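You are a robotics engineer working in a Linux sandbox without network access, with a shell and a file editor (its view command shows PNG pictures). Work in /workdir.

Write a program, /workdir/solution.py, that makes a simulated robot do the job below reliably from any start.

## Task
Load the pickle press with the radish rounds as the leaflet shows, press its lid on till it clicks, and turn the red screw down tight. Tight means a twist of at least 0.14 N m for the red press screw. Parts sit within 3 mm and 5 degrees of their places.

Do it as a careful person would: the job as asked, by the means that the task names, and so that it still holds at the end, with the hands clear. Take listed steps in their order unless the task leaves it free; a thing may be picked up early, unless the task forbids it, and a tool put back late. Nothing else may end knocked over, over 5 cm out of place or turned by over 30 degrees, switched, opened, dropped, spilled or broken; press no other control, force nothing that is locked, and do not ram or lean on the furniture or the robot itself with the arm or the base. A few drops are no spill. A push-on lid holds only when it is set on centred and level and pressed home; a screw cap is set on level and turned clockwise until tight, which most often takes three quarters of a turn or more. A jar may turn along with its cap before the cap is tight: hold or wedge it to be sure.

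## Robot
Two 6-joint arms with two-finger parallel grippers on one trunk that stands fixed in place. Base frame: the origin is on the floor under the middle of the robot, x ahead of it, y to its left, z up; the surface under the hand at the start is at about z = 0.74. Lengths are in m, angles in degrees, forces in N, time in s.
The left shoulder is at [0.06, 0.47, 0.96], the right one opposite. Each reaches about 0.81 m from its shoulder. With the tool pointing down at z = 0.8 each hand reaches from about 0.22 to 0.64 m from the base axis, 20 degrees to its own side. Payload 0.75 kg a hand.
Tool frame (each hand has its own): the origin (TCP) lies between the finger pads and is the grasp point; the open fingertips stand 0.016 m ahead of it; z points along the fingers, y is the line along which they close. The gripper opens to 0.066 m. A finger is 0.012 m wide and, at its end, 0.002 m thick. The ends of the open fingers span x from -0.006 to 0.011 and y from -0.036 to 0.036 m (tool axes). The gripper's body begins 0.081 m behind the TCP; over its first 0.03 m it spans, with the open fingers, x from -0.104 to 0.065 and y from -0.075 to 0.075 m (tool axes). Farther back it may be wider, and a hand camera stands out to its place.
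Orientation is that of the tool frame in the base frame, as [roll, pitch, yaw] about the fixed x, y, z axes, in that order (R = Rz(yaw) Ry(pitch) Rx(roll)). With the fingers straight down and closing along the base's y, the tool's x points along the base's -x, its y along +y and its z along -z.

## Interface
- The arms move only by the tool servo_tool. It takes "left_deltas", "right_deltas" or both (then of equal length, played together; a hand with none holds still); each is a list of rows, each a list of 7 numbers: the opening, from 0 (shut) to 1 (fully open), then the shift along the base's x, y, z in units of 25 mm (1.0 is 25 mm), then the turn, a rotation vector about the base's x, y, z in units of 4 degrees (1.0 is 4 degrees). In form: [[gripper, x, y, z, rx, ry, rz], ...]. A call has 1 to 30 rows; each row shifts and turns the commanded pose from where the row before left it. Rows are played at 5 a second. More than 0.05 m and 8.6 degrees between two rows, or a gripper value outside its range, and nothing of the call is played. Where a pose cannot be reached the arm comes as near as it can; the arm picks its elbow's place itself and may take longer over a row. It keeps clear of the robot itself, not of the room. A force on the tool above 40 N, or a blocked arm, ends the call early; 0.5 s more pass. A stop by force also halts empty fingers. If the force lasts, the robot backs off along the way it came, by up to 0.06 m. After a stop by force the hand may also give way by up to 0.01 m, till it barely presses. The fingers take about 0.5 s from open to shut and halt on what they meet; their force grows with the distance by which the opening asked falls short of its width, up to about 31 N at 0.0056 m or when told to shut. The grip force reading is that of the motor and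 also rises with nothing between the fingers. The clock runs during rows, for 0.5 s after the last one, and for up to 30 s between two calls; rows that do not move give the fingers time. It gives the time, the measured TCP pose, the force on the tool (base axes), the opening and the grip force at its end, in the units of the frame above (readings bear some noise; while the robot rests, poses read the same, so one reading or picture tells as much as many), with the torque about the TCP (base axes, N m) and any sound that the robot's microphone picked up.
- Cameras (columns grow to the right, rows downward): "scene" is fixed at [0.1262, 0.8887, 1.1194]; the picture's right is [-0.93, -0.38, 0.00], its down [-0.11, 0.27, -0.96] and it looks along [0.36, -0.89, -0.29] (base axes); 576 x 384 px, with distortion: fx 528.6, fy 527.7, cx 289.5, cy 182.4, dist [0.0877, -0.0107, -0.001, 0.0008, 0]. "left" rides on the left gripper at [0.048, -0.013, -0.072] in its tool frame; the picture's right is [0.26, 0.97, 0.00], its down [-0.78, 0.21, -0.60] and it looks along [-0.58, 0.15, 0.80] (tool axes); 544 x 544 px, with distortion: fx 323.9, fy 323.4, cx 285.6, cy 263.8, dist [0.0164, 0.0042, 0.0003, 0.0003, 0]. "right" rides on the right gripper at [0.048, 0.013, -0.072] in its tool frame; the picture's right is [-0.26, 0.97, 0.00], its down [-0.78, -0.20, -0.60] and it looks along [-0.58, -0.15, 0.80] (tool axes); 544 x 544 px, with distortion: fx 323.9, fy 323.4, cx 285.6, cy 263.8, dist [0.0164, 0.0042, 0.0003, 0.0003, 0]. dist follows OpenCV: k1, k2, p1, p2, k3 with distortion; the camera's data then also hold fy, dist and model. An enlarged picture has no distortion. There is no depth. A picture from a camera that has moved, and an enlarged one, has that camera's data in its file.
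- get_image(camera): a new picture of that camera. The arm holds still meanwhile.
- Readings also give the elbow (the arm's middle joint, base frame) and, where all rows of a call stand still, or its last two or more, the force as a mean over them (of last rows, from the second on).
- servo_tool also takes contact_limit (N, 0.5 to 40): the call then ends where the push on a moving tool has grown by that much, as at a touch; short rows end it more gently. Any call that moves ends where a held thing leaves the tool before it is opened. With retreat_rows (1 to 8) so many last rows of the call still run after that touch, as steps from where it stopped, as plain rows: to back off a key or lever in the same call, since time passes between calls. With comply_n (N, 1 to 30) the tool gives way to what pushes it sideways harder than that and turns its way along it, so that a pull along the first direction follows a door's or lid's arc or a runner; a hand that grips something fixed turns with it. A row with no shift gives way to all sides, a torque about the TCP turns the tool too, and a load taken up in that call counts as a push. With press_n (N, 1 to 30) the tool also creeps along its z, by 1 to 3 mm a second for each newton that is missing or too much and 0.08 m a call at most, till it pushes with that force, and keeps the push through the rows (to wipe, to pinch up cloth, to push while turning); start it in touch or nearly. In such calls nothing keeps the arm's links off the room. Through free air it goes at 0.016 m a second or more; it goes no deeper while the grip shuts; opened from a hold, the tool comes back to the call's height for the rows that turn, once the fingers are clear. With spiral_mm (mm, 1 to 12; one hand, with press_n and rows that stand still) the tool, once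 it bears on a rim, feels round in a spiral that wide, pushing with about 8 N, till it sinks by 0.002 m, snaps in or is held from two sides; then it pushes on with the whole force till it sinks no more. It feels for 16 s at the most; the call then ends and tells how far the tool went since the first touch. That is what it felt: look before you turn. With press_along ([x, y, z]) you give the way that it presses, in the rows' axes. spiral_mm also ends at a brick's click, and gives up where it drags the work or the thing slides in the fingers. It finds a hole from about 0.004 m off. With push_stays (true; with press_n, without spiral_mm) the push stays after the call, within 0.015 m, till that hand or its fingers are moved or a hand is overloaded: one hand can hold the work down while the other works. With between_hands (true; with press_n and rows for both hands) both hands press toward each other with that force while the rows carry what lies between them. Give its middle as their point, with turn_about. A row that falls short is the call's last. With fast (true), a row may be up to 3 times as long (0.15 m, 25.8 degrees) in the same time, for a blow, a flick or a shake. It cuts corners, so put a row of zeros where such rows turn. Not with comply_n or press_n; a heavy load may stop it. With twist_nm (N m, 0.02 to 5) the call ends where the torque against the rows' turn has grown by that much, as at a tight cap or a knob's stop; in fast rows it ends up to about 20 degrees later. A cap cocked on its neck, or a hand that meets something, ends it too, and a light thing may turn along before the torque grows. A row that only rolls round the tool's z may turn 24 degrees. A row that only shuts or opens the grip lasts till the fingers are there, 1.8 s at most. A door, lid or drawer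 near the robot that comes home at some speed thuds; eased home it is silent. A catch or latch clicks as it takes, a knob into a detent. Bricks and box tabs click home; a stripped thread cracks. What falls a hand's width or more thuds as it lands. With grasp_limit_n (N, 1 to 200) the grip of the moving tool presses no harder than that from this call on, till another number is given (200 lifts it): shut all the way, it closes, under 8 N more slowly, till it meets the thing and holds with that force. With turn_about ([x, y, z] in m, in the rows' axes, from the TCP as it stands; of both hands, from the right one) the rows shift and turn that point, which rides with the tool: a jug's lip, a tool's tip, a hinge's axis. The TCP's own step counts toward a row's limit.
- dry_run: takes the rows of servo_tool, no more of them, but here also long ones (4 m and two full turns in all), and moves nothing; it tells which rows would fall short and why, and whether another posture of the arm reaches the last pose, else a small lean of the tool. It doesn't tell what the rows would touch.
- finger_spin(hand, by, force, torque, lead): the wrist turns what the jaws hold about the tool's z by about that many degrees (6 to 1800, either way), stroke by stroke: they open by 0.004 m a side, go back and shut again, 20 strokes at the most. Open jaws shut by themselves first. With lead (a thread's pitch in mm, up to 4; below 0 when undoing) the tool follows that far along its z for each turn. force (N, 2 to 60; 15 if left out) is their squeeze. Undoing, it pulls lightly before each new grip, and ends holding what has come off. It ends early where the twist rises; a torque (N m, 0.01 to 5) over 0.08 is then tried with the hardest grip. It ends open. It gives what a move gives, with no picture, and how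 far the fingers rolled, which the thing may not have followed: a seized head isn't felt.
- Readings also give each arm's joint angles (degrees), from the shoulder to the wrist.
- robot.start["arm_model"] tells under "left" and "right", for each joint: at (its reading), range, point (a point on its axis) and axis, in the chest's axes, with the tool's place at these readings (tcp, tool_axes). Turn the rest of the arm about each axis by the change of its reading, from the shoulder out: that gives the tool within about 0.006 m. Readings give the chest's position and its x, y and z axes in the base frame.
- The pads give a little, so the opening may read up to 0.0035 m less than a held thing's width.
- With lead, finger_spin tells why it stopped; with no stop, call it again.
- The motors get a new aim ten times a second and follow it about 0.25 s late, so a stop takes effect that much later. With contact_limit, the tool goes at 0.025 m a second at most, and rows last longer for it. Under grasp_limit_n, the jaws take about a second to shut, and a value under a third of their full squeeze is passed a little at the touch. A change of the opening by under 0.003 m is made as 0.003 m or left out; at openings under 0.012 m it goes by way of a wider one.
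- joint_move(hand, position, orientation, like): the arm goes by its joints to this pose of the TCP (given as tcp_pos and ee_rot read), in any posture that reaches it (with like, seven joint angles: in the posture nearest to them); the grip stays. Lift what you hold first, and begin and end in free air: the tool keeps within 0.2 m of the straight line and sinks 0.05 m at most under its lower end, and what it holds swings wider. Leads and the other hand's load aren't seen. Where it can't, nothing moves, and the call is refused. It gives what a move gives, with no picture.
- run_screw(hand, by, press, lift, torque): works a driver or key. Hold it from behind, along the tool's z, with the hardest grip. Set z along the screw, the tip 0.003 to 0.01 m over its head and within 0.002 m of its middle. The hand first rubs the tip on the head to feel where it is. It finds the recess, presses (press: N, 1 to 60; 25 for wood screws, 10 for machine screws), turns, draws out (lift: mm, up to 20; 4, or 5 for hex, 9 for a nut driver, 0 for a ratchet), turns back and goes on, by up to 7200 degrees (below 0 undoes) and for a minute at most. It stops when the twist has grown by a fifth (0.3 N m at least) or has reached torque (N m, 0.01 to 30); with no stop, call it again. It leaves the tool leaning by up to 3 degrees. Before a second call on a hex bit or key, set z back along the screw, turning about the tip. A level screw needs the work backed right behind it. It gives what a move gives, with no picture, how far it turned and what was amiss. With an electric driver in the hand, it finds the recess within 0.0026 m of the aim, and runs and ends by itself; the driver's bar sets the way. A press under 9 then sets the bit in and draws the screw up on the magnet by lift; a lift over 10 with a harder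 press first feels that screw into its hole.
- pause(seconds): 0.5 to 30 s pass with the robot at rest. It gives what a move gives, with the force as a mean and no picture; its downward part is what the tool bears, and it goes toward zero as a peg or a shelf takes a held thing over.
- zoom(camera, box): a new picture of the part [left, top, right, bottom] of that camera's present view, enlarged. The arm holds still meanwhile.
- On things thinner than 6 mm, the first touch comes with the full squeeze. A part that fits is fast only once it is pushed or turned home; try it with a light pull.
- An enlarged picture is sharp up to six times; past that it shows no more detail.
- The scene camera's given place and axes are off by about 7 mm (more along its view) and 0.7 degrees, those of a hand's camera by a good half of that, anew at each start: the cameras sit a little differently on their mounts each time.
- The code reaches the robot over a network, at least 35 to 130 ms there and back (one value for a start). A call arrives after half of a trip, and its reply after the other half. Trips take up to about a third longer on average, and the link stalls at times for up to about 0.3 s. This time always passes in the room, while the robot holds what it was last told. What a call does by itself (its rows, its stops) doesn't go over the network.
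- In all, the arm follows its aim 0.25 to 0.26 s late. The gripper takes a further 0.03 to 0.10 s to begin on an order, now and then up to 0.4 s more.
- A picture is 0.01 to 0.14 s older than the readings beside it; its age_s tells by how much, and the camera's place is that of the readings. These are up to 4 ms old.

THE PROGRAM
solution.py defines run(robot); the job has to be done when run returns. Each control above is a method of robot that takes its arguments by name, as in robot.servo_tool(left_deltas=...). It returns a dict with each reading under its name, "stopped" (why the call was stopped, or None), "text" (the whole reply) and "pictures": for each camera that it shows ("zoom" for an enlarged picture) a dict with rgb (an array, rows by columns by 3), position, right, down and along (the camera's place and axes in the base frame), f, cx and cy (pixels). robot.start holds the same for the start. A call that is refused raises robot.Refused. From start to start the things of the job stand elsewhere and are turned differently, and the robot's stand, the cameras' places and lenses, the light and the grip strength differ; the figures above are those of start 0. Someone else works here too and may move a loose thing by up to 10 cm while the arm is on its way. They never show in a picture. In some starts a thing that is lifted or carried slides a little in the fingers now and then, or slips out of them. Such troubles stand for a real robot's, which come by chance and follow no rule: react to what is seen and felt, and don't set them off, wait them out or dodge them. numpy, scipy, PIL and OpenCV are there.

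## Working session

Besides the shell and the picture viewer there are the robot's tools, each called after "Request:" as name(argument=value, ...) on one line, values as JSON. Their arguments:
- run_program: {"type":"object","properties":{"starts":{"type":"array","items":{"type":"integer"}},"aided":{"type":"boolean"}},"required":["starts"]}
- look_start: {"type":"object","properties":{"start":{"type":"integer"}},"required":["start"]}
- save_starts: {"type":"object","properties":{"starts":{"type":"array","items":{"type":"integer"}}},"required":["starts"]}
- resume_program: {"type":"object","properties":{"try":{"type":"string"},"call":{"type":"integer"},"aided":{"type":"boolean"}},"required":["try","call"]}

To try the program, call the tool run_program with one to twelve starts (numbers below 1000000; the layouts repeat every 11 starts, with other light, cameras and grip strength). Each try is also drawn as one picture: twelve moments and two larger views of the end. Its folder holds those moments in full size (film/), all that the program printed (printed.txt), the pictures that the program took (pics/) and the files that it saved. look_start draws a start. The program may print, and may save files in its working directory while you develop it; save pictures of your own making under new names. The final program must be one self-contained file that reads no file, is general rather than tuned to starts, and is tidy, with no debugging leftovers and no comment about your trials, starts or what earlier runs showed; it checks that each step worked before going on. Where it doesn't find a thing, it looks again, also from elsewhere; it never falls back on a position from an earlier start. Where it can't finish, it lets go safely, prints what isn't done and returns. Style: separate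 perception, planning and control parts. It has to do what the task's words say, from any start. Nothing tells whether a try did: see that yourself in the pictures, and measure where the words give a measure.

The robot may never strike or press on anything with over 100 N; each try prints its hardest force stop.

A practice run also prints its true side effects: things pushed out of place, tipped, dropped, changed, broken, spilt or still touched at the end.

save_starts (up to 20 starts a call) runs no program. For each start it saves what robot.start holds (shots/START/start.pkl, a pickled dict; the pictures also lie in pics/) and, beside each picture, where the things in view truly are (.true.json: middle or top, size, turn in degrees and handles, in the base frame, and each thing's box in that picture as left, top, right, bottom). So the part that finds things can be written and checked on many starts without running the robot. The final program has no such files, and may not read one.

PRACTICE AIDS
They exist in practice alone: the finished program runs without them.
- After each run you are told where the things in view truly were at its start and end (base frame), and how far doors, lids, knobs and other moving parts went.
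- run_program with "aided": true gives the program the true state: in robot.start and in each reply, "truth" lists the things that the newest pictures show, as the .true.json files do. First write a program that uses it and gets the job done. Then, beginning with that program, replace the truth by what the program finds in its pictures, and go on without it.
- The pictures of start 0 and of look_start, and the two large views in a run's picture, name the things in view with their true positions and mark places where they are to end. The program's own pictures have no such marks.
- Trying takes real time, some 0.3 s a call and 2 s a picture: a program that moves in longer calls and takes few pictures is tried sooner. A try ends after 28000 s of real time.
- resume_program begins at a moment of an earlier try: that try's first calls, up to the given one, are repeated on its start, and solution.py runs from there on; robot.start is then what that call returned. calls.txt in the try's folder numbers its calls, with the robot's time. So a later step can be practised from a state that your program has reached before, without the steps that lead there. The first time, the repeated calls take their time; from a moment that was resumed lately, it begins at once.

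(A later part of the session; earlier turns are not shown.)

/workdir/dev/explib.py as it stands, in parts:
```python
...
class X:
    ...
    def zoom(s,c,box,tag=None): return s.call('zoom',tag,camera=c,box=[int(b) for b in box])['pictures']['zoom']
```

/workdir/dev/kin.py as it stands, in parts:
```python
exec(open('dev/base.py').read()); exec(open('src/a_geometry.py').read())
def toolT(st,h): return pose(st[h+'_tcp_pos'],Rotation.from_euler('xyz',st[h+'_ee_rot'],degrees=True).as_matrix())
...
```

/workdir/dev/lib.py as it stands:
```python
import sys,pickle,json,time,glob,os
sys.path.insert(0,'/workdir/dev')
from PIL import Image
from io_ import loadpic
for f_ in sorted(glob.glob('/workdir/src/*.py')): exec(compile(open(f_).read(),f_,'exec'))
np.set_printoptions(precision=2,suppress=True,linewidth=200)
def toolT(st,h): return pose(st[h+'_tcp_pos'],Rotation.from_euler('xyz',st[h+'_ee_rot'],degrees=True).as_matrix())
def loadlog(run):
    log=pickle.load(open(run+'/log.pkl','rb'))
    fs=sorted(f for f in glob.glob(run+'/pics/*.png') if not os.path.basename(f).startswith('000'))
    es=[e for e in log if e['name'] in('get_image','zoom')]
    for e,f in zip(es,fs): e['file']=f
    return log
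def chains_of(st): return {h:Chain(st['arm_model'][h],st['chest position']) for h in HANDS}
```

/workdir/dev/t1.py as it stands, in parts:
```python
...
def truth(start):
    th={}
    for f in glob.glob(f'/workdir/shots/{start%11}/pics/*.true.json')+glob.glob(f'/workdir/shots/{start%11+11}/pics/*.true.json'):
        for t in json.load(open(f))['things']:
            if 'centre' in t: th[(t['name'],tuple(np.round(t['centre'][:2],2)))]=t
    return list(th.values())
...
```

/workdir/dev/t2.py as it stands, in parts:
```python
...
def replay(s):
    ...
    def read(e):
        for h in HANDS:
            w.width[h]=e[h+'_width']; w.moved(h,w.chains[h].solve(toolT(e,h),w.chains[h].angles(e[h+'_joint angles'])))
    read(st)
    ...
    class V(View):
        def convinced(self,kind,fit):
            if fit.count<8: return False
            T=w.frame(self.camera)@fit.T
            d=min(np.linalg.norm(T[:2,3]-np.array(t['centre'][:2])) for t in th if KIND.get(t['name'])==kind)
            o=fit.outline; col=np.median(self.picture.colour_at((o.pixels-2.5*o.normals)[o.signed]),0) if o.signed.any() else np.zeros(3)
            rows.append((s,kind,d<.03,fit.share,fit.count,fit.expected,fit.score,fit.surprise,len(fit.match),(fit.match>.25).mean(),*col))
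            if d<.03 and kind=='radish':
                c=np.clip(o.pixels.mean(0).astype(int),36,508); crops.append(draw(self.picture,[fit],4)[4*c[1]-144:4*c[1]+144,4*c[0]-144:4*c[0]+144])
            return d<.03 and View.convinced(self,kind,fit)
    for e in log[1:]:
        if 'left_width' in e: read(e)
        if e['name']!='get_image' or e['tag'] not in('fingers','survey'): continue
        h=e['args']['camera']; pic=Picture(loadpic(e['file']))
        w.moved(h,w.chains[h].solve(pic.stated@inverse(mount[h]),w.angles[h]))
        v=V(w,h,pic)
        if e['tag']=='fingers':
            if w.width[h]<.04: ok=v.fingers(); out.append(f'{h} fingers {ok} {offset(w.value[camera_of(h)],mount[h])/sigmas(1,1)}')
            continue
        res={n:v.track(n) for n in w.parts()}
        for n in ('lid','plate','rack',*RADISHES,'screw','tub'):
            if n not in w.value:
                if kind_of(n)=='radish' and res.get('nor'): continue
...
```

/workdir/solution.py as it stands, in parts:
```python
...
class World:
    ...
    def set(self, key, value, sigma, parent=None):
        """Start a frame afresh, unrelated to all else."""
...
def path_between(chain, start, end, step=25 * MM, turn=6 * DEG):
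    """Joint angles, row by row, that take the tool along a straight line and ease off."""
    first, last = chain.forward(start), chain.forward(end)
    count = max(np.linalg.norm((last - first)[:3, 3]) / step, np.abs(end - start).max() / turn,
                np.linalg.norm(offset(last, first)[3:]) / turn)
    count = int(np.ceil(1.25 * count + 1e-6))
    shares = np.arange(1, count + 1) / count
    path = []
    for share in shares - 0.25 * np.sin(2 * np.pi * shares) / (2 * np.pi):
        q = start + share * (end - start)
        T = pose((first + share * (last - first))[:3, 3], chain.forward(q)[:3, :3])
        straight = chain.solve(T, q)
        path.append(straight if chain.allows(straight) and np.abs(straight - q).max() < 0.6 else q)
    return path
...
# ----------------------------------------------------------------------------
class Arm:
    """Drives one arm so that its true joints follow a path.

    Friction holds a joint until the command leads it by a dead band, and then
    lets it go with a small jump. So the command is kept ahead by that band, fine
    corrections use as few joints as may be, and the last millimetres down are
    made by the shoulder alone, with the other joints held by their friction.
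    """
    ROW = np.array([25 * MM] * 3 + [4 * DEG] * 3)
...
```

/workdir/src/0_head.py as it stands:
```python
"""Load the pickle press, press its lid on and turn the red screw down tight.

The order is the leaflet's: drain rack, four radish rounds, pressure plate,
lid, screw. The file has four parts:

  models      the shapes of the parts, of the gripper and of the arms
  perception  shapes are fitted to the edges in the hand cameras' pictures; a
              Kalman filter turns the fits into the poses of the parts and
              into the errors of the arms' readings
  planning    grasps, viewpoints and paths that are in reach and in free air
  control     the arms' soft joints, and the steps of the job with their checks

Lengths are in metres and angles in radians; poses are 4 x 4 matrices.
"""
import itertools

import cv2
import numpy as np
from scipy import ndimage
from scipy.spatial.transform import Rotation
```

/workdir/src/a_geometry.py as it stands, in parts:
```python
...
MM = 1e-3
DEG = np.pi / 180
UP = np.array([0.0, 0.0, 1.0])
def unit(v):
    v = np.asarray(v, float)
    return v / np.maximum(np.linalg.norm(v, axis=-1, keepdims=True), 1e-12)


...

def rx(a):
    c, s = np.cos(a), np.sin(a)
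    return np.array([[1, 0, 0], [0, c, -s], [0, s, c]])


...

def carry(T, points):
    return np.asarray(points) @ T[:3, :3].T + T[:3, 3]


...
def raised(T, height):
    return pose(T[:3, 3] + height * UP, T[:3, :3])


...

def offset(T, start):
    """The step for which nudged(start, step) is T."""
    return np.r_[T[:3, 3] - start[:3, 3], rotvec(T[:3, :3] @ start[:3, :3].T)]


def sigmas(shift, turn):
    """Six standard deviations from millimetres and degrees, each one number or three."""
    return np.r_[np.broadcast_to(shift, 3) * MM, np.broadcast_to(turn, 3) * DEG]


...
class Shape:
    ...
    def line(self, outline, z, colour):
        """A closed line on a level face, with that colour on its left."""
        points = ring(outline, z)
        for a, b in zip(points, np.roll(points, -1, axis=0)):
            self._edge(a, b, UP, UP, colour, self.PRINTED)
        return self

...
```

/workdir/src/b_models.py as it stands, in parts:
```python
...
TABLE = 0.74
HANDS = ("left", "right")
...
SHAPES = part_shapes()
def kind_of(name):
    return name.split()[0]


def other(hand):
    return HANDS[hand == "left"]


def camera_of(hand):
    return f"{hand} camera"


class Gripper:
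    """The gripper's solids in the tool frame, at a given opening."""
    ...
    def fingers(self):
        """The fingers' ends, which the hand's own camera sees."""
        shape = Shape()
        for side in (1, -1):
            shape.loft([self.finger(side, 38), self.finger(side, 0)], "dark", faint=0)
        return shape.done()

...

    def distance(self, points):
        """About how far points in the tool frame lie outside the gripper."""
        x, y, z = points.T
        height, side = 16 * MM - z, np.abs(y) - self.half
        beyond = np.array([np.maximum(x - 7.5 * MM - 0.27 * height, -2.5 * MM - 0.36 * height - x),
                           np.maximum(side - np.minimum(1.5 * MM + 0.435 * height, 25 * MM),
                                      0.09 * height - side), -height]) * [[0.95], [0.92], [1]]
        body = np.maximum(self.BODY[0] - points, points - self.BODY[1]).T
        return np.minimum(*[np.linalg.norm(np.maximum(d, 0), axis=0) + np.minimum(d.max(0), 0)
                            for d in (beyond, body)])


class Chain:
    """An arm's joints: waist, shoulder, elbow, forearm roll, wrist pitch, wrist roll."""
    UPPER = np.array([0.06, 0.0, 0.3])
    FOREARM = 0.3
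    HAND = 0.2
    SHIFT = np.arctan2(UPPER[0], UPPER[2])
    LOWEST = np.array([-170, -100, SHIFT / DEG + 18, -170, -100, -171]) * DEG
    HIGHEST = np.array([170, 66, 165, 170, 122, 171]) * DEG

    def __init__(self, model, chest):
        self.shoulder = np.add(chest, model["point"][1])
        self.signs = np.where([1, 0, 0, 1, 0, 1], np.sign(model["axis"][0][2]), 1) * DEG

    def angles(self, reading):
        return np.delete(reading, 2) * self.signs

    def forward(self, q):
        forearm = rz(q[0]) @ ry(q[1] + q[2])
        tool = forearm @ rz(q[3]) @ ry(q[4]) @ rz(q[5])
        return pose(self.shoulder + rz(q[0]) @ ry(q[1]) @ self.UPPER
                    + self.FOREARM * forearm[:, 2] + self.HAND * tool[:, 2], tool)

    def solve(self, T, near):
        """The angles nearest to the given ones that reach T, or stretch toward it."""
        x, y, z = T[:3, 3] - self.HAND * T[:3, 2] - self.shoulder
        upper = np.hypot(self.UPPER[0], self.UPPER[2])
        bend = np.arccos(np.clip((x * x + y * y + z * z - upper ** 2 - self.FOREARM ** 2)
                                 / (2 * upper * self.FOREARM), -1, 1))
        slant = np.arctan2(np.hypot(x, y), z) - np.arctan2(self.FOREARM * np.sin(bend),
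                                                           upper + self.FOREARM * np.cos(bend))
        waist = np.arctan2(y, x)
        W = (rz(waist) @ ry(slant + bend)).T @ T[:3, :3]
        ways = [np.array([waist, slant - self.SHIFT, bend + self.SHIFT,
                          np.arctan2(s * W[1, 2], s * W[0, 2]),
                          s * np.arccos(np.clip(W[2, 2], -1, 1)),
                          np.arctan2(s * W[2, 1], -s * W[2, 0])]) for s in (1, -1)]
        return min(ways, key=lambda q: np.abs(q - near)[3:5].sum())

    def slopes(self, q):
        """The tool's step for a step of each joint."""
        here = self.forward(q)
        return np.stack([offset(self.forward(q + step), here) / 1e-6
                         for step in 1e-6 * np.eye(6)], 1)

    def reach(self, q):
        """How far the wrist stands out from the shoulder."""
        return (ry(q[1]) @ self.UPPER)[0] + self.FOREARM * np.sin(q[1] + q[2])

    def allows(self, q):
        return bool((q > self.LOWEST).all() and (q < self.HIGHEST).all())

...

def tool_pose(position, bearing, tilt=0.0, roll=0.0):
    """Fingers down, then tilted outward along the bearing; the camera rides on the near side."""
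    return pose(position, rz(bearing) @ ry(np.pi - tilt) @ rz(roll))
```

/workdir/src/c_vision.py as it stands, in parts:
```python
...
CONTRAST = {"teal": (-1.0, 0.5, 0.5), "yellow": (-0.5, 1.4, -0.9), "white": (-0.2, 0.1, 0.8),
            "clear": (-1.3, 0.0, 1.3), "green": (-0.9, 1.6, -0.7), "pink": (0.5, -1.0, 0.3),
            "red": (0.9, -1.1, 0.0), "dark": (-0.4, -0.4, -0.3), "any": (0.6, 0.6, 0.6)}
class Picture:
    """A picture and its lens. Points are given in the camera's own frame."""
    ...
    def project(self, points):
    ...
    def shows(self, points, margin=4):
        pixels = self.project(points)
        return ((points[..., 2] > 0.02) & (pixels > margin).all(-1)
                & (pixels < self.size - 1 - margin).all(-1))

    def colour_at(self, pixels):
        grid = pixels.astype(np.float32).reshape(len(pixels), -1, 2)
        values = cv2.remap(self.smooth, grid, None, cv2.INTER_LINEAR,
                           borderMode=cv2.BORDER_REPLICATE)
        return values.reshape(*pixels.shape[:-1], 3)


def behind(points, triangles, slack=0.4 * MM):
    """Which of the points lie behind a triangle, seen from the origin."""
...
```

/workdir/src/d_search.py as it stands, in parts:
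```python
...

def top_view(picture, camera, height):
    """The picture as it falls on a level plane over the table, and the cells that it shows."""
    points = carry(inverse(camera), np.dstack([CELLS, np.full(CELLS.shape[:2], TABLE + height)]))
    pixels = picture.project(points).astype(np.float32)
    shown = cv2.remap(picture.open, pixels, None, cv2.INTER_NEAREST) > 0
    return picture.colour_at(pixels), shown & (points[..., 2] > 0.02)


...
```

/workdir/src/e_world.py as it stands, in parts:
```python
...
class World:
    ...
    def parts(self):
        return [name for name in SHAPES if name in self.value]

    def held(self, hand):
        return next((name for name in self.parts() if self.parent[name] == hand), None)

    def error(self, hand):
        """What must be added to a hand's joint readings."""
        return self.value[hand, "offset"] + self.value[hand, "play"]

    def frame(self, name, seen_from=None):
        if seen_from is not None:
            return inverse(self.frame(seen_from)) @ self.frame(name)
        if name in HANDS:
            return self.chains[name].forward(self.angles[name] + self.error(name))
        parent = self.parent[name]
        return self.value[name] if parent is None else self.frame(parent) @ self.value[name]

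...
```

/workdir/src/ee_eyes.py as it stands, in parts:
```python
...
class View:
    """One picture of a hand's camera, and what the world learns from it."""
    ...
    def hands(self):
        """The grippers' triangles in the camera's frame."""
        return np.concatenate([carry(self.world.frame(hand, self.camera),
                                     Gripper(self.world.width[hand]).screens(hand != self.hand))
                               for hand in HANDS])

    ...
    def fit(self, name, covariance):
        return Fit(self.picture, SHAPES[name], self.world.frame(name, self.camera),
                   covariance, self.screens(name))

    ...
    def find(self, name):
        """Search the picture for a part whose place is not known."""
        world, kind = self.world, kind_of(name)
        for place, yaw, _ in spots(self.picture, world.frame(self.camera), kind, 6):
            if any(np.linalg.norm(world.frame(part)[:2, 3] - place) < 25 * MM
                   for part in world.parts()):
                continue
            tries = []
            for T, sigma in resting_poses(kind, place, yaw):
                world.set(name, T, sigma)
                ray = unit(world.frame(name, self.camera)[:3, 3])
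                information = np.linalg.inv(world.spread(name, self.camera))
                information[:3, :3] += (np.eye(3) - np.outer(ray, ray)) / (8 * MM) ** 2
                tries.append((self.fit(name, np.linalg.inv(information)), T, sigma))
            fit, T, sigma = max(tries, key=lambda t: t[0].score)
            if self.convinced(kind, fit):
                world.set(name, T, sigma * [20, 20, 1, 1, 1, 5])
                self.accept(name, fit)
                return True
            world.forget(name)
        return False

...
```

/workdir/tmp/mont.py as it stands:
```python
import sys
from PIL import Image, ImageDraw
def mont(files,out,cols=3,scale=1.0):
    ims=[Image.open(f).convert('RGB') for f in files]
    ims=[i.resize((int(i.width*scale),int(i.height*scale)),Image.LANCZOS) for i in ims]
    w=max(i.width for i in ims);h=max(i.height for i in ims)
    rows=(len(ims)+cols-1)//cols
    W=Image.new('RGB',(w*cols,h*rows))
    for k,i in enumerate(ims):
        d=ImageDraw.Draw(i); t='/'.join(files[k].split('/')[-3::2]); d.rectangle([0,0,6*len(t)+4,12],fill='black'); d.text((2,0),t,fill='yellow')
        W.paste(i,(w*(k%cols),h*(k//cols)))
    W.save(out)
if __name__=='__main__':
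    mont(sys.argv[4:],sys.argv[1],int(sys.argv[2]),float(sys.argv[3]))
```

```bash
cd /workdir && python3 - <<'EOF'
s=open('src/a_geometry.py').read()
a=s.index('def rx(a):'); b=s.index('def carry(')
s=s[:a]+'''def axis_turn(axis, angle):
    """Rotation about a coordinate axis; an array of angles gives a stack."""
    i, j = (axis + 1) % 3, (axis + 2) % 3
    R = np.zeros(np.shape(angle) + (3, 3))
    R[..., axis, axis] = 1
    R[..., i, i] = R[..., j, j] = np.cos(angle)
    R[..., j, i], R[..., i, j] = np.sin(angle), -np.sin(angle)
    return R


rx, ry, rz = (functools.partial(axis_turn, axis) for axis in range(3))


def pose(position=(0, 0, 0), rotation=np.eye(3)):
    T = np.zeros(np.broadcast_shapes(np.shape(position)[:-1], rotation.shape[:-2]) + (4, 4))
    T[..., :3, :3], T[..., :3, 3], T[..., 3, 3] = rotation, position, 1
    return T


def inverse(T):
    return pose(-T[:3, :3].T @ T[:3, 3], T[:3, :3].T)


'''+s[b:]
s=s.replace("return pose(T[:3, 3] + height * UP, T[:3, :3])","return pose(T[..., :3, 3] + height * UP, T[..., :3, :3])")
s=s.replace('''def offset(T, start):''','''def pivot(point, rotation):
    """The motion that turns about a point."""
    return pose(point - rotation @ point, rotation)


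def offset(T, start):''')
open('src/a_geometry.py','w').write(s)
s=open('src/0_head.py').read().replace("import itertools","import functools\nimport itertools")
open('src/0_head.py','w').write(s)

s=open('src/b_models.py').read()
a=s.index('    def distance(self, points):'); b=s.index('class Chain:')
s=s[:a]+'''    def distance(self, points):
        """About how far points in the tool frame lie outside the gripper."""
        x, y, z = np.moveaxis(points, -1, 0)
        height, side = 16 * MM - z, np.abs(y) - self.half
        finger = [0.95 * np.maximum(x - 7.5 * MM - 0.27 * height, -2.5 * MM - 0.36 * height - x),
                  0.92 * np.maximum(side - np.minimum(1.5 * MM + 0.435 * height, 25 * MM),
                                    0.09 * height - side), -height]
        body = [np.maximum(low - v, v - high) for v, low, high in zip((x, y, z), *self.BODY)]
        return np.minimum(*[np.linalg.norm(np.maximum(d, 0), axis=0) + np.minimum(np.max(d, 0), 0)
                            for d in (finger, body)])


'''+s[b:]
a=s.index('    def solve(self, T, near):'); b=s.index('    def slopes(self, q):')
s=s[:a]+'''    def solve(self, T):
        """The angles that reach a pose (or a stack of poses), or stretch toward it."""
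        x, y, z = np.moveaxis(T[..., :3, 3] - self.HAND * T[..., :3, 2] - self.shoulder, -1, 0)
        upper = np.hypot(self.UPPER[0], self.UPPER[2])
        bend = np.arccos(np.clip((x * x + y * y + z * z - upper ** 2 - self.FOREARM ** 2)
                                 / (2 * upper * self.FOREARM), -1, np.cos(10 * DEG)))
        slant = np.arctan2(np.hypot(x, y), z) - np.arctan2(self.FOREARM * np.sin(bend),
                                                           upper + self.FOREARM * np.cos(bend))
        waist = np.arctan2(y, x)
        W = ry(-slant - bend) @ rz(-waist) @ T[..., :3, :3]
        return np.stack([waist, slant - self.SHIFT, bend + self.SHIFT,
                         np.arctan2(W[..., 1, 2], W[..., 0, 2]),
                         np.arccos(np.clip(W[..., 2, 2], -1, 1)),
                         np.arctan2(W[..., 2, 1], -W[..., 2, 0])], -1)

'''+s[b:]
s=s.replace('''        return bool((q > self.LOWEST).all() and (q < self.HIGHEST).all())''','''        return ((q > self.LOWEST) & (q < self.HIGHEST)).all(-1)''')
s=s.replace('''    LOWEST = np.array([-170, -100, SHIFT / DEG + 18, -170, -100, -171]) * DEG
    HIGHEST = np.array([170, 66, 165, 170, 122, 171]) * DEG
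''','''    LOWEST = np.array([-120, -95, SHIFT / DEG + 18, -120, 20, -165]) * DEG
    HIGHEST = np.array([120, 66, 160, 120, 118, 165]) * DEG
''')
s=s.replace('''        self.signs = np.where([1, 0, 0, 1, 0, 1], np.sign(model["axis"][0][2]), 1) * DEG

    def angles(self, reading):
        return np.delete(reading, 2) * self.signs
''','')
open('src/b_models.py','w').write(s)
EOF
python3 - <<'EOF'
import pickle
st=pickle.load(open('/workdir/shots/0/start.pkl','rb'))
print(st['arm_model']['left']['range'], st['arm_model']['left']['at'])
log=pickle.load(open('/workdir/runs/009_start0/log.pkl','rb'))
print(log[3]['text']); print([k for k in log[3]])
import glob
for s in range(20):
    st=pickle.load(open(f'/workdir/shots/{s}/start.pkl','rb')); print(st['left_tcp_pos'],st['right_tcp_pos'],st['left_ee_rot'],st['right_ee_rot'],st['left_joint angles'][4:6],st['right_joint angles'][4:6])
EOF
sed -n 1,200p src/b_models.py | grep -n "class Chain" -A14
```

```text
[[-175.0, 175.0], [-104.0, 70.0], [0.0, 0.0], [2.0, 178.0], [-175.0, 175.0], [-105.0, 126.0], [-175.0, 175.0]] [31.86, 5.39, 0.0, 97.12, 0.01, 78.75, 31.59]
time: 6.3
left_tcp_pos: [0.3293, 0.2806, 0.8786]
left_ee_rot: [-179.9, -0.3, 145.2]
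left_force: [0.4, 0.0, 2.7]
left_wrist_torque: [0.01, 0.1, 0.15]
left_width: 0.066
left_grip_force: 0.0
left_joint angles: [35.1, 5.2, 0.0, 120.5, 0.1, 54.6, 0.1]
left_elbow: [0.1309, 0.4198, 1.253]
right_tcp_pos: [0.4387, -0.0616, 0.8732]
right_ee_rot: [-179.8, 9.3, -134.8]
right_force: [0.3, 0.6, 2.2]
right_wrist_torque: [-0.16, 0.01, -0.1]
right_width: 0.066
right_grip_force: 0.0
right_joint angles: [47.4, 39.5, 0.0, 66.6, -0.6, 64.7, 2.3]
right_elbow: [0.22, -0.2962, 1.1539]
right joints allow a turn about the tool's z of: [170.0, -170.0]
chest position: [0.0002, -0.0, 0.9597]
chest axes: [[1.0, 0.0, 0.0], [0.0, 1.0, 0.0], [0.0, 0.0, 1.0]]
['stopped', 'text', 'time', 'left_tcp_pos', 'left_ee_rot', 'left_force', 'left_wrist_torque', 'left_width', 'left_grip_force', 'left_joint angles', 'left_elbow', 'right_tcp_pos', 'right_ee_rot', 'right_force', 'right_wrist_torque', 'right_width', 'right_grip_force', 'right_joint angles', 'right_elbow', "right joints allow a turn about the tool's z of", 'chest position', 'chest axes', 'name', 'args', 'n', 'tag', 'pics']
[0.3795, 0.2715, 0.9883] [0.3459, -0.0604, 0.9645] [179.3, -1.0, 179.8] [-178.9, -0.8, -179.7] [0.0, 78.7] [0.1, 87.2]
[0.3465, 0.0628, 0.9651] [0.4573, -0.3176, 1.005] [178.9, -0.8, 179.6] [-179.7, -1.1, -179.9] [0.1, 86.9] [0.1, 85.1]
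[0.2765, 0.0876, 1.083] [0.3315, -0.2543, 1.0671] [179.0, -0.6, 179.8] [-179.3, -0.9, -179.9] [0.0, 101.9] [0.1, 92.2]
[0.3563, 0.2193, 1.0326] [0.3341, -0.1123, 1.0013] [179.2, -0.9, 179.8] [-179.1, -0.7, -179.7] [0.0, 87.6] [0.1, 87.0]
[0.3411, 0.0913, 0.9882] [0.4357, -0.3206, 1.0195] [178.9, -0.8, 179.9] [-179.6, -1.0, 180.0] [0.0, 87.3] [0.0, 86.1]
[0.3455, 0.0719, 0.9995] [0.3811, -0.2401, 1.0307] [178.9, -0.8, 179.7] [-179.3, -1.0, -179.7] [0.0, 92.1] [0.0, 87.7]
[0.3429, 0.0834, 0.9979] [0.3614, -0.2094, 1.0289] [178.9, -0.8, 179.8] [-179.4, -0.9, -179.7] [0.0, 90.1] [0.1, 87.4]
[0.2862, 0.0395, 1.041] [0.3361, -0.3083, 1.0292] [178.7, -0.7, 179.7] [-179.4, -0.9, -179.9] [0.1, 100.1] [0.0, 84.3]
[0.3242, 0.1412, 1.0363] [0.2743, -0.0894, 1.0525] [179.0, -0.8, 179.8] [-178.9, -0.7, -179.7] [0.0, 90.8] [0.1, 95.5]
[0.3772, 0.338, 1.0507] [0.3478, -0.0505, 0.9975] [179.6, -1.0, 179.9] [-178.9, -0.9, -179.6] [0.1, 88.9] [0.2, 95.1]
[0.4048, 0.2988, 0.9921] [0.2798, -0.0703, 1.0544] [179.4, -1.0, 179.9] [-179.0, -0.5, -179.7] [0.0, 79.9] [0.0, 97.7]
[0.3432, 0.2913, 1.0082] [0.3468, -0.0543, 0.9647] [179.4, -1.0, 179.9] [-178.9, -0.8, -179.6] [0.0, 80.7] [0.1, 88.0]
[0.3348, 0.112, 1.0191] [0.3081, -0.1737, 1.0774] [179.0, -0.8, 179.8] [-179.2, -0.6, -179.9] [0.0, 90.5] [0.0, 95.9]
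[0.2749, 0.0925, 1.053] [0.3078, -0.1734, 1.0897] [179.0, -0.6, 179.8] [-179.2, -0.8, -179.7] [0.0, 95.1] [0.1, 98.4]
[0.3499, 0.23, 1.0802] [0.3438, -0.0756, 0.9877] [179.2, -0.9, 179.9] [-179.0, -0.7, -179.6] [0.0, 96.1] [0.1, 89.0]
[0.2843, 0.0544, 1.0604] [0.4055, -0.2994, 1.0431] [178.8, -0.7, 179.8] [-179.5, -1.1, -179.8] [0.1, 101.8] [0.0, 89.3]
[0.3423, 0.0875, 1.0208] [0.4055, -0.3019, 1.0083] [178.9, -0.8, 179.8] [-179.5, -1.2, -179.7] [0.0, 94.0] [0.0, 82.9]
[0.3475, 0.0629, 1.0218] [0.4351, -0.3029, 1.0282] [178.9, -0.7, 179.8] [-179.6, -1.2, -179.9] [0.0, 97.9] [0.1, 88.4]
[0.3426, 0.0846, 0.9658] [0.3906, -0.3385, 1.0686] [178.8, -0.9, 179.8] [-179.6, -1.0, -180.0] [0.1, 84.2] [0.0, 92.7]
[0.3953, 0.2405, 1.0136] [0.327, -0.1321, 1.0185] [179.3, -1.0, 179.8] [-179.0, -0.8, -179.7] [0.0, 85.3] [0.1, 88.3]
103:class Chain:
104-    """An arm's joints: waist, shoulder, elbow, forearm roll, wrist pitch, wrist roll."""
105-    UPPER = np.array([0.06, 0.0, 0.3])
106-    FOREARM = 0.3
107-    HAND = 0.2
108-    SHIFT = np.arctan2(UPPER[0], UPPER[2])
109-    LOWEST = np.array([-120, -95, SHIFT / DEG + 18, -120, 20, -165]) * DEG
110-    HIGHEST = np.array([120, 66, 160, 120, 118, 165]) * DEG
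111-
112-    def __init__(self, model, chest):
113-        self.shoulder = np.add(chest, model["point"][1])
114-
115-    def forward(self, q):
116-        forearm = rz(q[0]) @ ry(q[1] + q[2])
117-        tool = forearm @ rz(q[3]) @ ry(q[4]) @ rz(q[5])
```

```bash
cd /workdir && cat > src/f_plan.py <<'EOF'
# ----------------------------------------------------------------------------
# Planning
# ----------------------------------------------------------------------------
# How a part is taken: the fingertips' lowest height on it and its width there (mm), the
# squeeze (N), the gap that a finger leaves on opening (mm), the hand's headings and tilts
# on it, and the turn after which it fits its place again (degrees).
Grip = collections.namedtuple("Grip", "height width force gap headings tilts symmetry")
GRIPS = {"rack": Grip(16.5, 3.7, 30, 8, range(0, 360, 180), range(-40, 41, 5), 180),
         "radish": Grip(14, 39.3, 6, 2.5, range(0, 360, 10), range(-45, 46, 5), 10),
         "plate": Grip(8.5, 27.7, 25, 4, range(0, 360, 10), range(-10, 41, 5), 90),
         "lid": Grip(16, 37.9, 30, 4, range(0, 360, 10), range(-10, 41, 5), 90),
         "screw": Grip(7.6, 47.7, 25, 6, range(30, 360, 60), range(-80, 81, 5), 10)}
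HEADINGS = np.arange(0, 360, 10)
Transfer = collections.namedtuple("Transfer", "cost hand grasp goal")
NOWHERE = Transfer(np.inf, None, None, None)


def grasp_of(kind, tilt):
    """The tool's pose in the part's frame, at heading zero and tilted about the closing line."""
    R = ry(np.pi - tilt)
    if kind == "screw":
        return pose(GRIPS[kind].height * MM * UP - R @ [2.5 * MM, 0, 7 * MM], R)
    height = GRIPS[kind].height + 4 * np.cos(tilt) + 5 * abs(np.sin(tilt))
    return pose(height * MM * UP - R @ (Gripper.TIP - 4 * MM * UP), R)


def heading_of(grasp):
    return np.arctan2(-grasp[0, 1], grasp[1, 1])


def leanings(kind):
    """How a part may be set down, with the cost of each way.

    A radish round may land on one edge, so that the fingers lean away from the tub's wall.
    """
    leans = np.array([0, 5, -5, 8, -8, 11, -11, 14, -14] if kind == "radish" else [0]) * DEG
    return (np.array([pivot(np.array([0, -19 * MM * np.sign(a), 0]), rx(a)) for a in leans]),
            (leans / (9 * DEG)) ** 2)


def path_between(chain, start, end, step=25 * MM, turn=6 * DEG):
    """Joint angles, row by row, that take the tool along a straight line and ease off."""
    first, last = chain.forward(start), chain.forward(end)
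    count = max(np.linalg.norm((last - first)[:3, 3]) / step, np.abs(end - start).max() / turn,
                np.linalg.norm(offset(last, first)[3:]) / turn)
    count = int(np.ceil(1.25 * count + 1e-6))
    shares = np.arange(1, count + 1) / count
    path = []
    for share in shares - 0.25 * np.sin(2 * np.pi * shares) / (2 * np.pi):
        q = start + share * (end - start)
        straight = chain.solve(pose((first + share * (last - first))[:3, 3],
                                    chain.forward(q)[:3, :3]))
        path.append(straight if chain.allows(straight) and np.abs(straight - q).max() < 0.6 else q)
    return path


class Planner:
    """Chooses hands, grasps, viewpoints and routes from what the world knows."""

    def __init__(self, world):
        self.world = world
        self.clutter = np.zeros((0, 3))

    def obstacles(self, without=None):
        """Points on all that stands on the table."""
        world = self.world
        return np.concatenate([self.clutter] + [
            carry(world.frame(part), SHAPES[part].points[::2]) for part in world.parts()
            if part != without and world.parent[part] not in HANDS])

    def clearance(self, tools, width, without):
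        """How near the gripper comes to anything at each of these poses."""
        gripper, points = Gripper(width), self.obstacles(without)
        middle = tools[:, :3, 3].mean(0)
        away = np.linalg.norm((points - middle)[:, :2], axis=1)
        points = points[away < np.minimum(0.07 + 3 * (points[:, 2] - TABLE), 0.22)]
        local = (points - tools[:, None, :3, 3]).astype(np.float32) @ tools[:, :3, :3]
        lowest = (tools[:, 2, :3] @ gripper.hull.T).min(1) + tools[:, 2, 3] - TABLE
        return np.minimum(gripper.distance(local).min(1, initial=1), lowest + 2 * MM)

    def strain(self, hand, tools):
        """What it costs the arm to hold these poses; infinite where it can't."""
        chain = self.world.chains[hand]
        q = chain.solve(tools)
        excess = [(32 * DEG + chain.SHIFT - q[..., 2]) / (14 * DEG),
                  (np.abs(q[..., 3]) - 50 * DEG) / (60 * DEG), (40 * DEG - q[..., 4]) / (15 * DEG),
                  (q[..., 4] - 100 * DEG) / (15 * DEG), (np.abs(q[..., 5]) - 70 * DEG) / (70 * DEG),
                  np.arccos(np.clip(-tools[..., 2, 2], -1, 1)) / (35 * DEG)]
        return np.where(chain.allows(q), (np.maximum(excess, 0) ** 2).sum(0), np.inf)

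    def cost(self, hand, tools, width, without):
        """The cost of coming down to these poses with the gripper that wide."""
        cost = (self.strain(hand, tools) + self.strain(hand, raised(tools, 0.08))) / 2
        valid = np.isfinite(cost)
        if valid.any():
            room = self.clearance(tools[valid], width, without)
            cost[valid] += np.where(room > 1.5 * MM, np.maximum(9 - room / MM, 0) ** 2 / 9, np.inf)
        return cost

    def taking(self, hand, name, start, grasps):
        """The cost of each grasp (rows) at each heading (columns), with the part at start."""
        grip = GRIPS[kind_of(name)]
        tools = start @ pose(rotation=rz(HEADINGS * DEG)) @ grasps[:, None]
        cost = np.full(tools.shape[:2], np.inf)
        allowed = np.isin(HEADINGS, grip.headings)
        cost[:, allowed] = self.cost(hand, tools[:, allowed], (grip.width + 14) * MM, name)
        return cost

    def setting(self, hand, name, goal, grasps, headings):
        """The same for setting the part down at the goal, and the tool's poses there."""
        grip, (leans, extra) = GRIPS[kind_of(name)], leanings(kind_of(name))
        tools = goal @ pose(rotation=rz(headings))[:, None] @ leans @ grasps[:, None, None]
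        cost = self.cost(hand, tools, (grip.width + 2 * grip.gap) * MM, name) + extra
        best = cost.argmin(-1)[..., None, None, None]
        return cost.min(-1), np.take_along_axis(tools, best, 2)[:, :, 0]

    def transfer(self, name, start, goal, symmetric=True):
        """The best way to take a part from start to goal with one grasp."""
        kind = kind_of(name)
        grasps = np.array([grasp_of(kind, tilt * DEG) for tilt in GRIPS[kind].tilts])
        period = GRIPS[kind].symmetry // 10 if symmetric else len(HEADINGS)
        best = NOWHERE
        for hand in HANDS:
            taking = self.taking(hand, name, start, grasps)
            rows = np.isfinite(taking).any(1)
            if rows.any():
                setting = self.setting(hand, name, goal, grasps[rows], HEADINGS * DEG)[0]
                setting = setting.reshape(rows.sum(), -1, period).min(1)
                total = taking[rows] + np.tile(setting, len(HEADINGS) // period)
                row, column = np.unravel_index(total.argmin(), total.shape)
                if total[row, column] < best.cost:
                    grasp = pose(rotation=rz(HEADINGS[column] * DEG)) @ grasps[rows][row]
                    best = Transfer(total[row, column], hand, grasp, goal)
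        return best

    def seat(self, hand, name, goal, symmetric=True):
        """The pose at the goal that suits the way in which the part really sits in the hand."""
        grasp = self.world.frame(hand, name)
        heading = heading_of(grasp)
        turns = np.arange(0, 360, GRIPS[kind_of(name)].symmetry if symmetric else 360) * DEG
        cost, tools = self.setting(hand, name, goal, (pose(rotation=rz(-heading)) @ grasp)[None],
                                   heading + turns)
        return tools[0, cost.argmin()] @ inverse(grasp) if np.isfinite(cost.min()) else None

    def viewpoint(self, hand, point, distance, slant, swing=0.0):
        """A pose from which the camera sees the point between the open fingers."""
        eye = self.world.value[camera_of(hand)][:3, 3]
        sight = unit([14 * MM, 0, 0] - eye)
        bearing = self.world.chains[hand].bearing(point) + swing
        tilts = slant - np.arccos(sight[2]) + np.arange(0, 50, 5) * DEG
        R = rz(bearing) @ ry(np.pi - tilts)
        tools = pose(point - R @ (eye + distance * sight), R)
        return tools[(self.strain(hand, tools) + 0.15 * np.arange(len(tools))).argmin()]

    def load(self, hand):
        """Points on the gripper and on what it holds, in the tool frame."""
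        points, name = Gripper(self.world.width[hand]).hull, self.world.held(hand)
        if name is None:
            return points
        return np.r_[points, carry(self.world.frame(name, hand), SHAPES[name].points[::8])]

    def route(self, hand, start, target):
        """Joint angles that go up, over all that stands in the way, and down to the target."""
        chain, load, obstacles = self.world.chains[hand], self.load(hand), self.obstacles()
        first, end = chain.forward(start), chain.solve(target)
        swept = np.concatenate([carry(chain.forward(q), load)
                                for q in [start] + path_between(chain, start, end)])
        below = swept[:, 2] - np.repeat([first[2, 3]] + [
            chain.forward(q)[2, 3] for q in path_between(chain, start, end)], len(load))
        near = cKDTree(swept[:, :2]).query(obstacles[:, :2])[0] < 0.04
        level = obstacles[near, 2].max(initial=TABLE + 0.066) + 0.016 - below.min()
        corners = [start] + [chain.solve(raised(T, level - T[2, 3]))
                             for T in (first, target) if T[2, 3] < level] + [end]
        return [q for a, b in zip(corners, corners[1:]) for q in path_between(chain, a, b)]

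    def crowds(self, hand, path):
        """Whether the path takes this arm near the other one."""
        def skeleton(side, q):
            T = self.world.chains[side].forward(q)
            return np.r_[carry(T, self.load(side)), self.world.chains[side].forearm(q)]

        far = other(hand)
        tree = cKDTree(skeleton(far, self.world.angles[far] + self.world.error(far)))
        return min(tree.query(skeleton(hand, q))[0].min() for q in path) < 0.11
EOF
python3 - <<'EOF'
s=open('/workdir/src/0_head.py').read().replace("import functools","import collections\nimport functools").replace("from scipy.spatial.transform","from scipy.spatial import cKDTree\nfrom scipy.spatial.transform")
open('/workdir/src/0_head.py','w').write(s)
s=open('/workdir/src/b_models.py').read()
s=s.replace('''    def reach(self, q):''','''    def forearm(self, q):
        """Points from the elbow to the wrist."""
        return self.shoulder + (ry(q[1]) @ self.UPPER + np.linspace(0, self.FOREARM, 5)[:, None]
                                * ry(q[1] + q[2])[:, 2]) @ rz(q[0]).T

    def reach(self, q):''')
open('/workdir/src/b_models.py','w').write(s)
EOF
cat > src/g_arm.py <<'EOF'
# ----------------------------------------------------------------------------
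# Control, part 1: an arm with soft joints
# ----------------------------------------------------------------------------
def stated_pose(reply, hand):
    turned = Rotation.from_euler("xyz", reply[f"{hand}_ee_rot"], degrees=True)
    return pose(reply[f"{hand}_tcp_pos"], turned.as_matrix())


class Arm:
    """Drives one arm so that its true joints follow a path.

    Friction holds a joint until the command leads it by a dead band, and the
    shoulder droops under the arm's weight. So the command is kept ahead by both.
    """
    ROW = np.array([25 * MM] * 3 + [4 * DEG] * 3)
    SHOULDER = np.eye(6)[1]

    def __init__(self, robot, world, hand):
        self.robot, self.world, self.hand = robot, world, hand
        self.chain = world.chains[hand]
        self.bands = np.array([0.25, 0.8, 0.55, 0.17, 0.2, 0.3]) * DEG
        self.read(robot.start)
        self.opening = self.width
        self.lose_command()

    def read(self, reply):
        self.reply = reply
        self.width = self.world.width[self.hand] = reply[f"{self.hand}_width"]
        self.world.moved(self.hand, self.chain.solve(stated_pose(reply, self.hand)))

    @property
    def readings(self):
        return self.world.angles[self.hand]

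    @property
    def angles(self):
        """The joints' true angles, as far as they are known."""
        return self.readings + self.world.error(self.hand)

    @property
    def pose(self):
        return self.world.frame(self.hand)

    def command_for(self, q, ways):
        """The command that rests the readings at q after the joints went those ways (-1 to 1)."""
        load = self.chain.reach(q) / 0.5
        return (q - 1.45 * DEG * load * self.SHOULDER
                + ways * self.bands * np.where(self.SHOULDER, load, 1))

    def lose_command(self):
        """The robot has set its own command; guess it, and learn it anew from the next moves."""
        self.ways, self.lessons = np.zeros(6), np.zeros(6)
        self.command = self.command_for(self.readings, self.ways)

    def learn(self, start):
        """Joints that have moved in free air show where the command is, and how wide their band."""
        moved = (self.readings - start) * np.sign(self.ways) > 0.3 * DEG
        surplus = (self.command - self.command_for(self.readings, np.sign(self.ways))) * moved
        self.bands += (0.08 * np.clip(surplus, -0.4 * DEG, 0.4 * DEG) * np.sign(self.ways)
                       * (self.lessons > 2))
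        self.lessons += moved
        self.command = self.command - surplus / np.clip(self.lessons, 1, 4)

    def row_to(self, command):
        step = offset(self.chain.forward(command), self.chain.forward(self.command))
        self.command = command
        return [min(self.opening / Gripper.OPEN, 1.0), *(step / self.ROW).tolist()]

    def still(self, count):
        return [self.row_to(self.command)] * count

    def play(self, rows, **options):
        """Play rows; tell why the robot stopped short, if it did."""
        for first in range(0, len(rows), 30):
            self.read(self.robot.servo_tool(
                **{f"{self.hand}_deltas": rows[first:first + 30]}, **options))
            short = [key for key in self.reply if "out of reach" in key]
            if self.reply["stopped"] or short:
                self.lose_command()
                return self.reply["stopped"] or short[0]
        return None

    def follow(self, path, free=True, **options):
        """Follow a path of true joint angles, through free air or into touch."""
        rows, start = [], self.readings
        turned = start.copy()
        for q in np.array(path) - self.world.error(self.hand):
            going = np.abs(q - turned) > 0.12 * DEG
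            self.ways = np.where(going, np.sign(q - turned), self.ways)
            turned = np.where(going, q, turned)
            command = self.command_for(q, self.ways)
            size = offset(self.chain.forward(command), self.chain.forward(self.command))
            count = 1 + int(np.linalg.norm((size / self.ROW).reshape(2, 3), axis=1).max() / 1.9)
            rows += [self.row_to(c) for c in np.linspace(self.command, command, count + 1)[1:]]
        stopped = self.play(rows + self.still(1), **options)
        if free and not stopped:
            self.learn(start)
        return stopped

    def glide(self, *poses, step=6 * MM, **options):
        """Go slowly along straight lines through the poses."""
        corners = [self.angles] + [self.chain.solve(T) for T in poses]
        return self.follow([q for a, b in zip(corners, corners[1:])
                            for q in path_between(self.chain, a, b, step, 2.5 * DEG)], **options)

    def open(self, width, rows=3):
        """Set the fingers' gap, in so many even steps."""
        steps = []
        for self.opening in np.linspace(self.width, min(width, Gripper.OPEN), rows + 1)[1:]:
            steps += self.still(1)
        self.play(steps + self.still(1))

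    def shut(self, force):
        self.opening = 0.0
        self.play(self.still(3), grasp_limit_n=force)
EOF
python3 - <<'EOF'
s=open('/workdir/src/ee_eyes.py').read()
s=s.replace('''            fit, T, sigma = max(tries, key=lambda t: t[0].score)
            if self.convinced(kind, fit):''','''            fit, T, sigma = max(tries, key=lambda t: t[0].score)
            if self.convinced(name, fit):''')
a=s.index('    def convinced')
s=s[:a]+'''    def convinced(self, name, fit):
        """Whether most of the part is in the open, and has its outline and its colour."""
        if fit.share < 0.8 or fit.count < 20 or fit.surprise > 22:
            return False
        points = carry(fit.T, SHAPES[name].points)
        outline, (colour, least) = fit.outline, PURITY.get(kind_of(name), (None, None))
        if (self.picture.shows(points) & ~behind(points, self.hands())).mean() < 0.7:
            return False
        if colour is None:
            return True
        own = outline.signed & (SHAPES[name].colours[outline.index] == colour)
        rgb = self.picture.colour_at((outline.pixels - 2.5 * outline.normals)[own])
        return own.any() and np.median(rgb @ CONTRAST[colour] / rgb.sum(1)) > least


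class Eyes:
    """Takes the pictures."""

    def __init__(self, robot, world):
        self.robot, self.world, self.mounts = robot, world, {}
        for hand in HANDS:
            self.mounts[hand] = (inverse(stated_pose(robot.start, hand))
                                 @ Picture(robot.start["pictures"][hand]).stated)
            world.set(camera_of(hand), self.mounts[hand], sigmas(4.5, 0.35), hand)
        self.lenses = {hand: Picture(robot.start["pictures"][hand]) for hand in HANDS}

    def view(self, hand, around=None):
        """A new picture, enlarged round a part if one is named."""
        box = None if around is None else self.box(hand, around)
        if box is None:
            picture = Picture(self.robot.get_image(camera=hand)["pictures"][hand])
        else:
            picture = Picture(self.robot.zoom(camera=hand, box=box)["pictures"]["zoom"])
        self.world.moved(hand, self.world.chains[hand].solve(
            picture.stated @ inverse(self.mounts[hand])))
        return View(self.world, hand, picture)

    def box(self, hand, name):
        """The square round a part in the camera's whole picture, if it is worth enlarging."""
        lens = self.lenses[hand]
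        pixels = lens.project(carry(self.world.frame(name, camera_of(hand)), SHAPES[name].points))
        half = max(0.55 * np.ptp(pixels, axis=0).max() + 14, 48)
        if half > 0.4 * lens.size.min():
            return None
        middle = np.clip((pixels.min(0) + pixels.max(0)) / 2, half, lens.size - half)
        return [int(v) for v in np.r_[middle - half, middle + half]]
'''
open('/workdir/src/ee_eyes.py','w').write(s)
s=open('/workdir/src/d_search.py').read()
s=s.replace('''

def top_view(''','''# Parts that other things resemble in outline need this much of their own colour.
PURITY = {"lid": ("teal", 0.09), "screw": ("red", 0.2)}


def top_view(''')
open('/workdir/src/d_search.py','w').write(s)
s=open('/workdir/src/g_arm.py').read()
a=s.index('def stated_pose'); b=s.index('class Arm')
f=s[a:b]; s=s[:a]+s[b:]
open('/workdir/src/g_arm.py','w').write(s)
s=open('/workdir/src/b_models.py').read()
s=s.replace('def tool_pose(',f+'def tool_pose(')
open('/workdir/src/b_models.py','w').write(s)
s=open('/workdir/dev/t2.py').read()
s=s.replace(",w.chains[h].angles(e[h+'_joint angles']))",")").replace(",w.angles[h]))","))").replace("def convinced(self,kind,fit):","def convinced(self,name,fit):\n            kind=kind_of(name)").replace("return d<.03 and View.convinced(self,kind,fit)","ok=View.convinced(self,name,fit)\n            if ok and d>.03: out.append(f'FALSE missing {name} {T[:3,3]}')\n            return ok")
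open('/workdir/dev/t2.py','w').write(s)
EOF
export OMP_NUM_THREADS=1 OPENBLAS_NUM_THREADS=1; time python3 dev/t2.py >/dev/null; python3 - <<'EOF'
import pickle,numpy as np
R=pickle.load(open('/workdir/tmp/t2.pkl','rb'))
for s,rows,out in R:
    print(s,[o for o in out if 'missing' in o or 'False' in o], sum(o.count(':Fa') for o in out), sum(o.count(':Tr') for o in out), [w for o in out for w in o.replace('radish ','r').split() if ':Fa' in w])
rows=[r for _,rs,_ in R for r in rs]
print(np.sort([round(r[3],2) for r in rows if r[1]=='radish' and r[2]]))
EOF
```

```text
0 ['missing set()'] 1 39 ['plate:Fa']
100 ["missing {'radish 4'}"] 3 32 ['plate:Fa', 'screw:Fa', 'r2:Fa']
101 ['FALSE missing radish 2 [ 0.4  -0.15  0.74]', 'FALSE missing radish 3 [ 0.57 -0.18  0.73]', 'missing set()'] 1 34 ['plate:Fa']
102 ['FALSE missing screw [0.63 0.1  0.76]', 'missing set()'] 2 35 ['r2:Fa', 'plate:Fa']
103 ['missing set()'] 2 39 ['plate:Fa', 'r2:Fa']
104 ['missing set()'] 3 34 ['screw:Fa', 'r3:Fa', 'plate:Fa']
105 ['FALSE missing radish 1 [ 0.29 -0.19  0.75]', 'FALSE missing lid [0.48 0.09 0.74]', 'missing set()'] 2 36 ['plate:Fa', 'screw:Fa']
106 ['missing set()'] 1 39 ['plate:Fa']
107 ['missing set()'] 1 34 ['plate:Fa']
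108 ['missing set()'] 1 35 ['screw:Fa']
109 ['FALSE missing screw [0.63 0.26 0.76]', "missing {'radish 4', 'plate'}"] 0 34 []
[0.85 0.94 0.95 0.95 0.95 0.96 0.96 0.97 0.98 0.99 1.   1.   1.   1.
 1.   1.   1.   1.   1.   1.   1.   1.   1.   1.   1.   1.   1.   1.
 1.   1.   1.   1.   1.   1.   1.   1.   1.   1.   1.   1.   1.   1.
 1.   1.   1.   1.   1.  ]
real	0m59.530s
user	1m47.946s
sys	0m1.003s
```

```bash
cd /workdir && python3 - <<'EOF'
exec(open('/workdir/dev/t1.py').read().split("if __name__")[0])
R=pickle.load(open('/workdir/tmp/t2.pkl','rb'))
for s,rows,out in R:
    if s in (100,101,102,105,109):
        print(s,[(o.split(' err')[0].strip(),o.split(' err ')[1].split(' sig')[0]) for o in out if ' err ' in o])
        if s in (100,109): print([t['centre'] for t in truth(s) if t['name'] in('radish round','pressure plate')])
EOF
python3 tmp/mont.py tmp/m.png 4 0.85 $(ls runs/006_start100/pics/*_*.png | grep -v 000_ | sed -n '3p;4p;6p;7p;10p;13p') $(ls runs/006_start109/pics/*_*.png | grep -v 000_ | sed -n '3p;5p;6p;10p;13p;14p')
```

```text
100 [('tub', '[7.62 7.89 0.03]'), ('rack', '[ 7.75  5.77 -0.51]'), ('plate', '[ 5.52  5.17 -0.  ]'), ('lid', '[ 5.98  8.24 -0.05]'), ('screw', '[ 8.76 10.07  1.07]'), ('radish 1', '[9.31 5.95 2.  ]'), ('radish 2', '[9.47 7.58 2.11]'), ('radish 3', '[9.28 8.72 1.57]')]
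[[0.29, 0.115, 0.751], [0.269, -0.178, 0.757], [0.377, -0.164, 0.759], [0.479, -0.181, 0.759], [0.56, -0.192, 0.755]]
101 [('tub', '[ 1.05 -5.25  0.02]'), ('rack', '[ 0.01 -3.25 -0.5 ]'), ('plate', '[ 1.93 -3.7  -0.01]'), ('lid', '[ 2.94 -5.57 -0.04]'), ('screw', '[ 0.73 -8.14  0.62]'), ('radish 1', '[-1.23 -5.19  1.3 ]'), ('radish 2', '[-0.22 -5.89  0.91]'), ('radish 3', '[-0.97 -7.54  0.93]'), ('radish 4', '[-0.45 -4.19  1.21]')]
102 [('tub', '[-3.18 -4.24  0.03]'), ('rack', '[-3.14 -2.99 -0.52]'), ('plate', '[-2.16 -3.36 -0.01]'), ('lid', '[-2.14 -4.49 -0.01]'), ('screw', '[-2.1  -5.59  0.25]'), ('radish 1', '[-4.19 -3.45  0.72]'), ('radish 2', '[-4.32 -5.2   0.59]'), ('radish 3', '[-1.51 -6.22  0.31]'), ('radish 4', '[-4.64 -3.13 -0.22]')]
105 [('tub', '[-2.7  -4.29  0.05]'), ('rack', '[-1.52 -2.49 -0.51]'), ('plate', '[-0.73 -3.55 -0.01]'), ('lid', '[-0.75 -3.58 -0.05]'), ('screw', '[-2.46 -4.41  0.28]'), ('radish 1', '[-2.99 -3.46 -0.43]'), ('radish 2', '[-2.79 -3.5  -0.15]'), ('radish 3', '[-2.69 -6.08  1.14]'), ('radish 4', '[-1.75 -5.29  1.23]')]
109 [('tub', '[ 1.87  4.23 -0.  ]'), ('rack', '[ 1.71  3.01 -0.51]'), ('lid', '[ 0.83  4.61 -0.01]'), ('screw', '[1.05 5.56 0.33]'), ('radish 1', '[2.03 3.26 0.97]'), ('radish 2', '[3.19 4.79 1.57]'), ('radish 3', '[2.13 5.06 1.08]')]
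[[0.285, 0.246, 0.751], [0.287, -0.057, 0.758], [0.361, -0.025, 0.759], [0.614, 0.081, 0.751], [0.545, -0.036, 0.755]]
```

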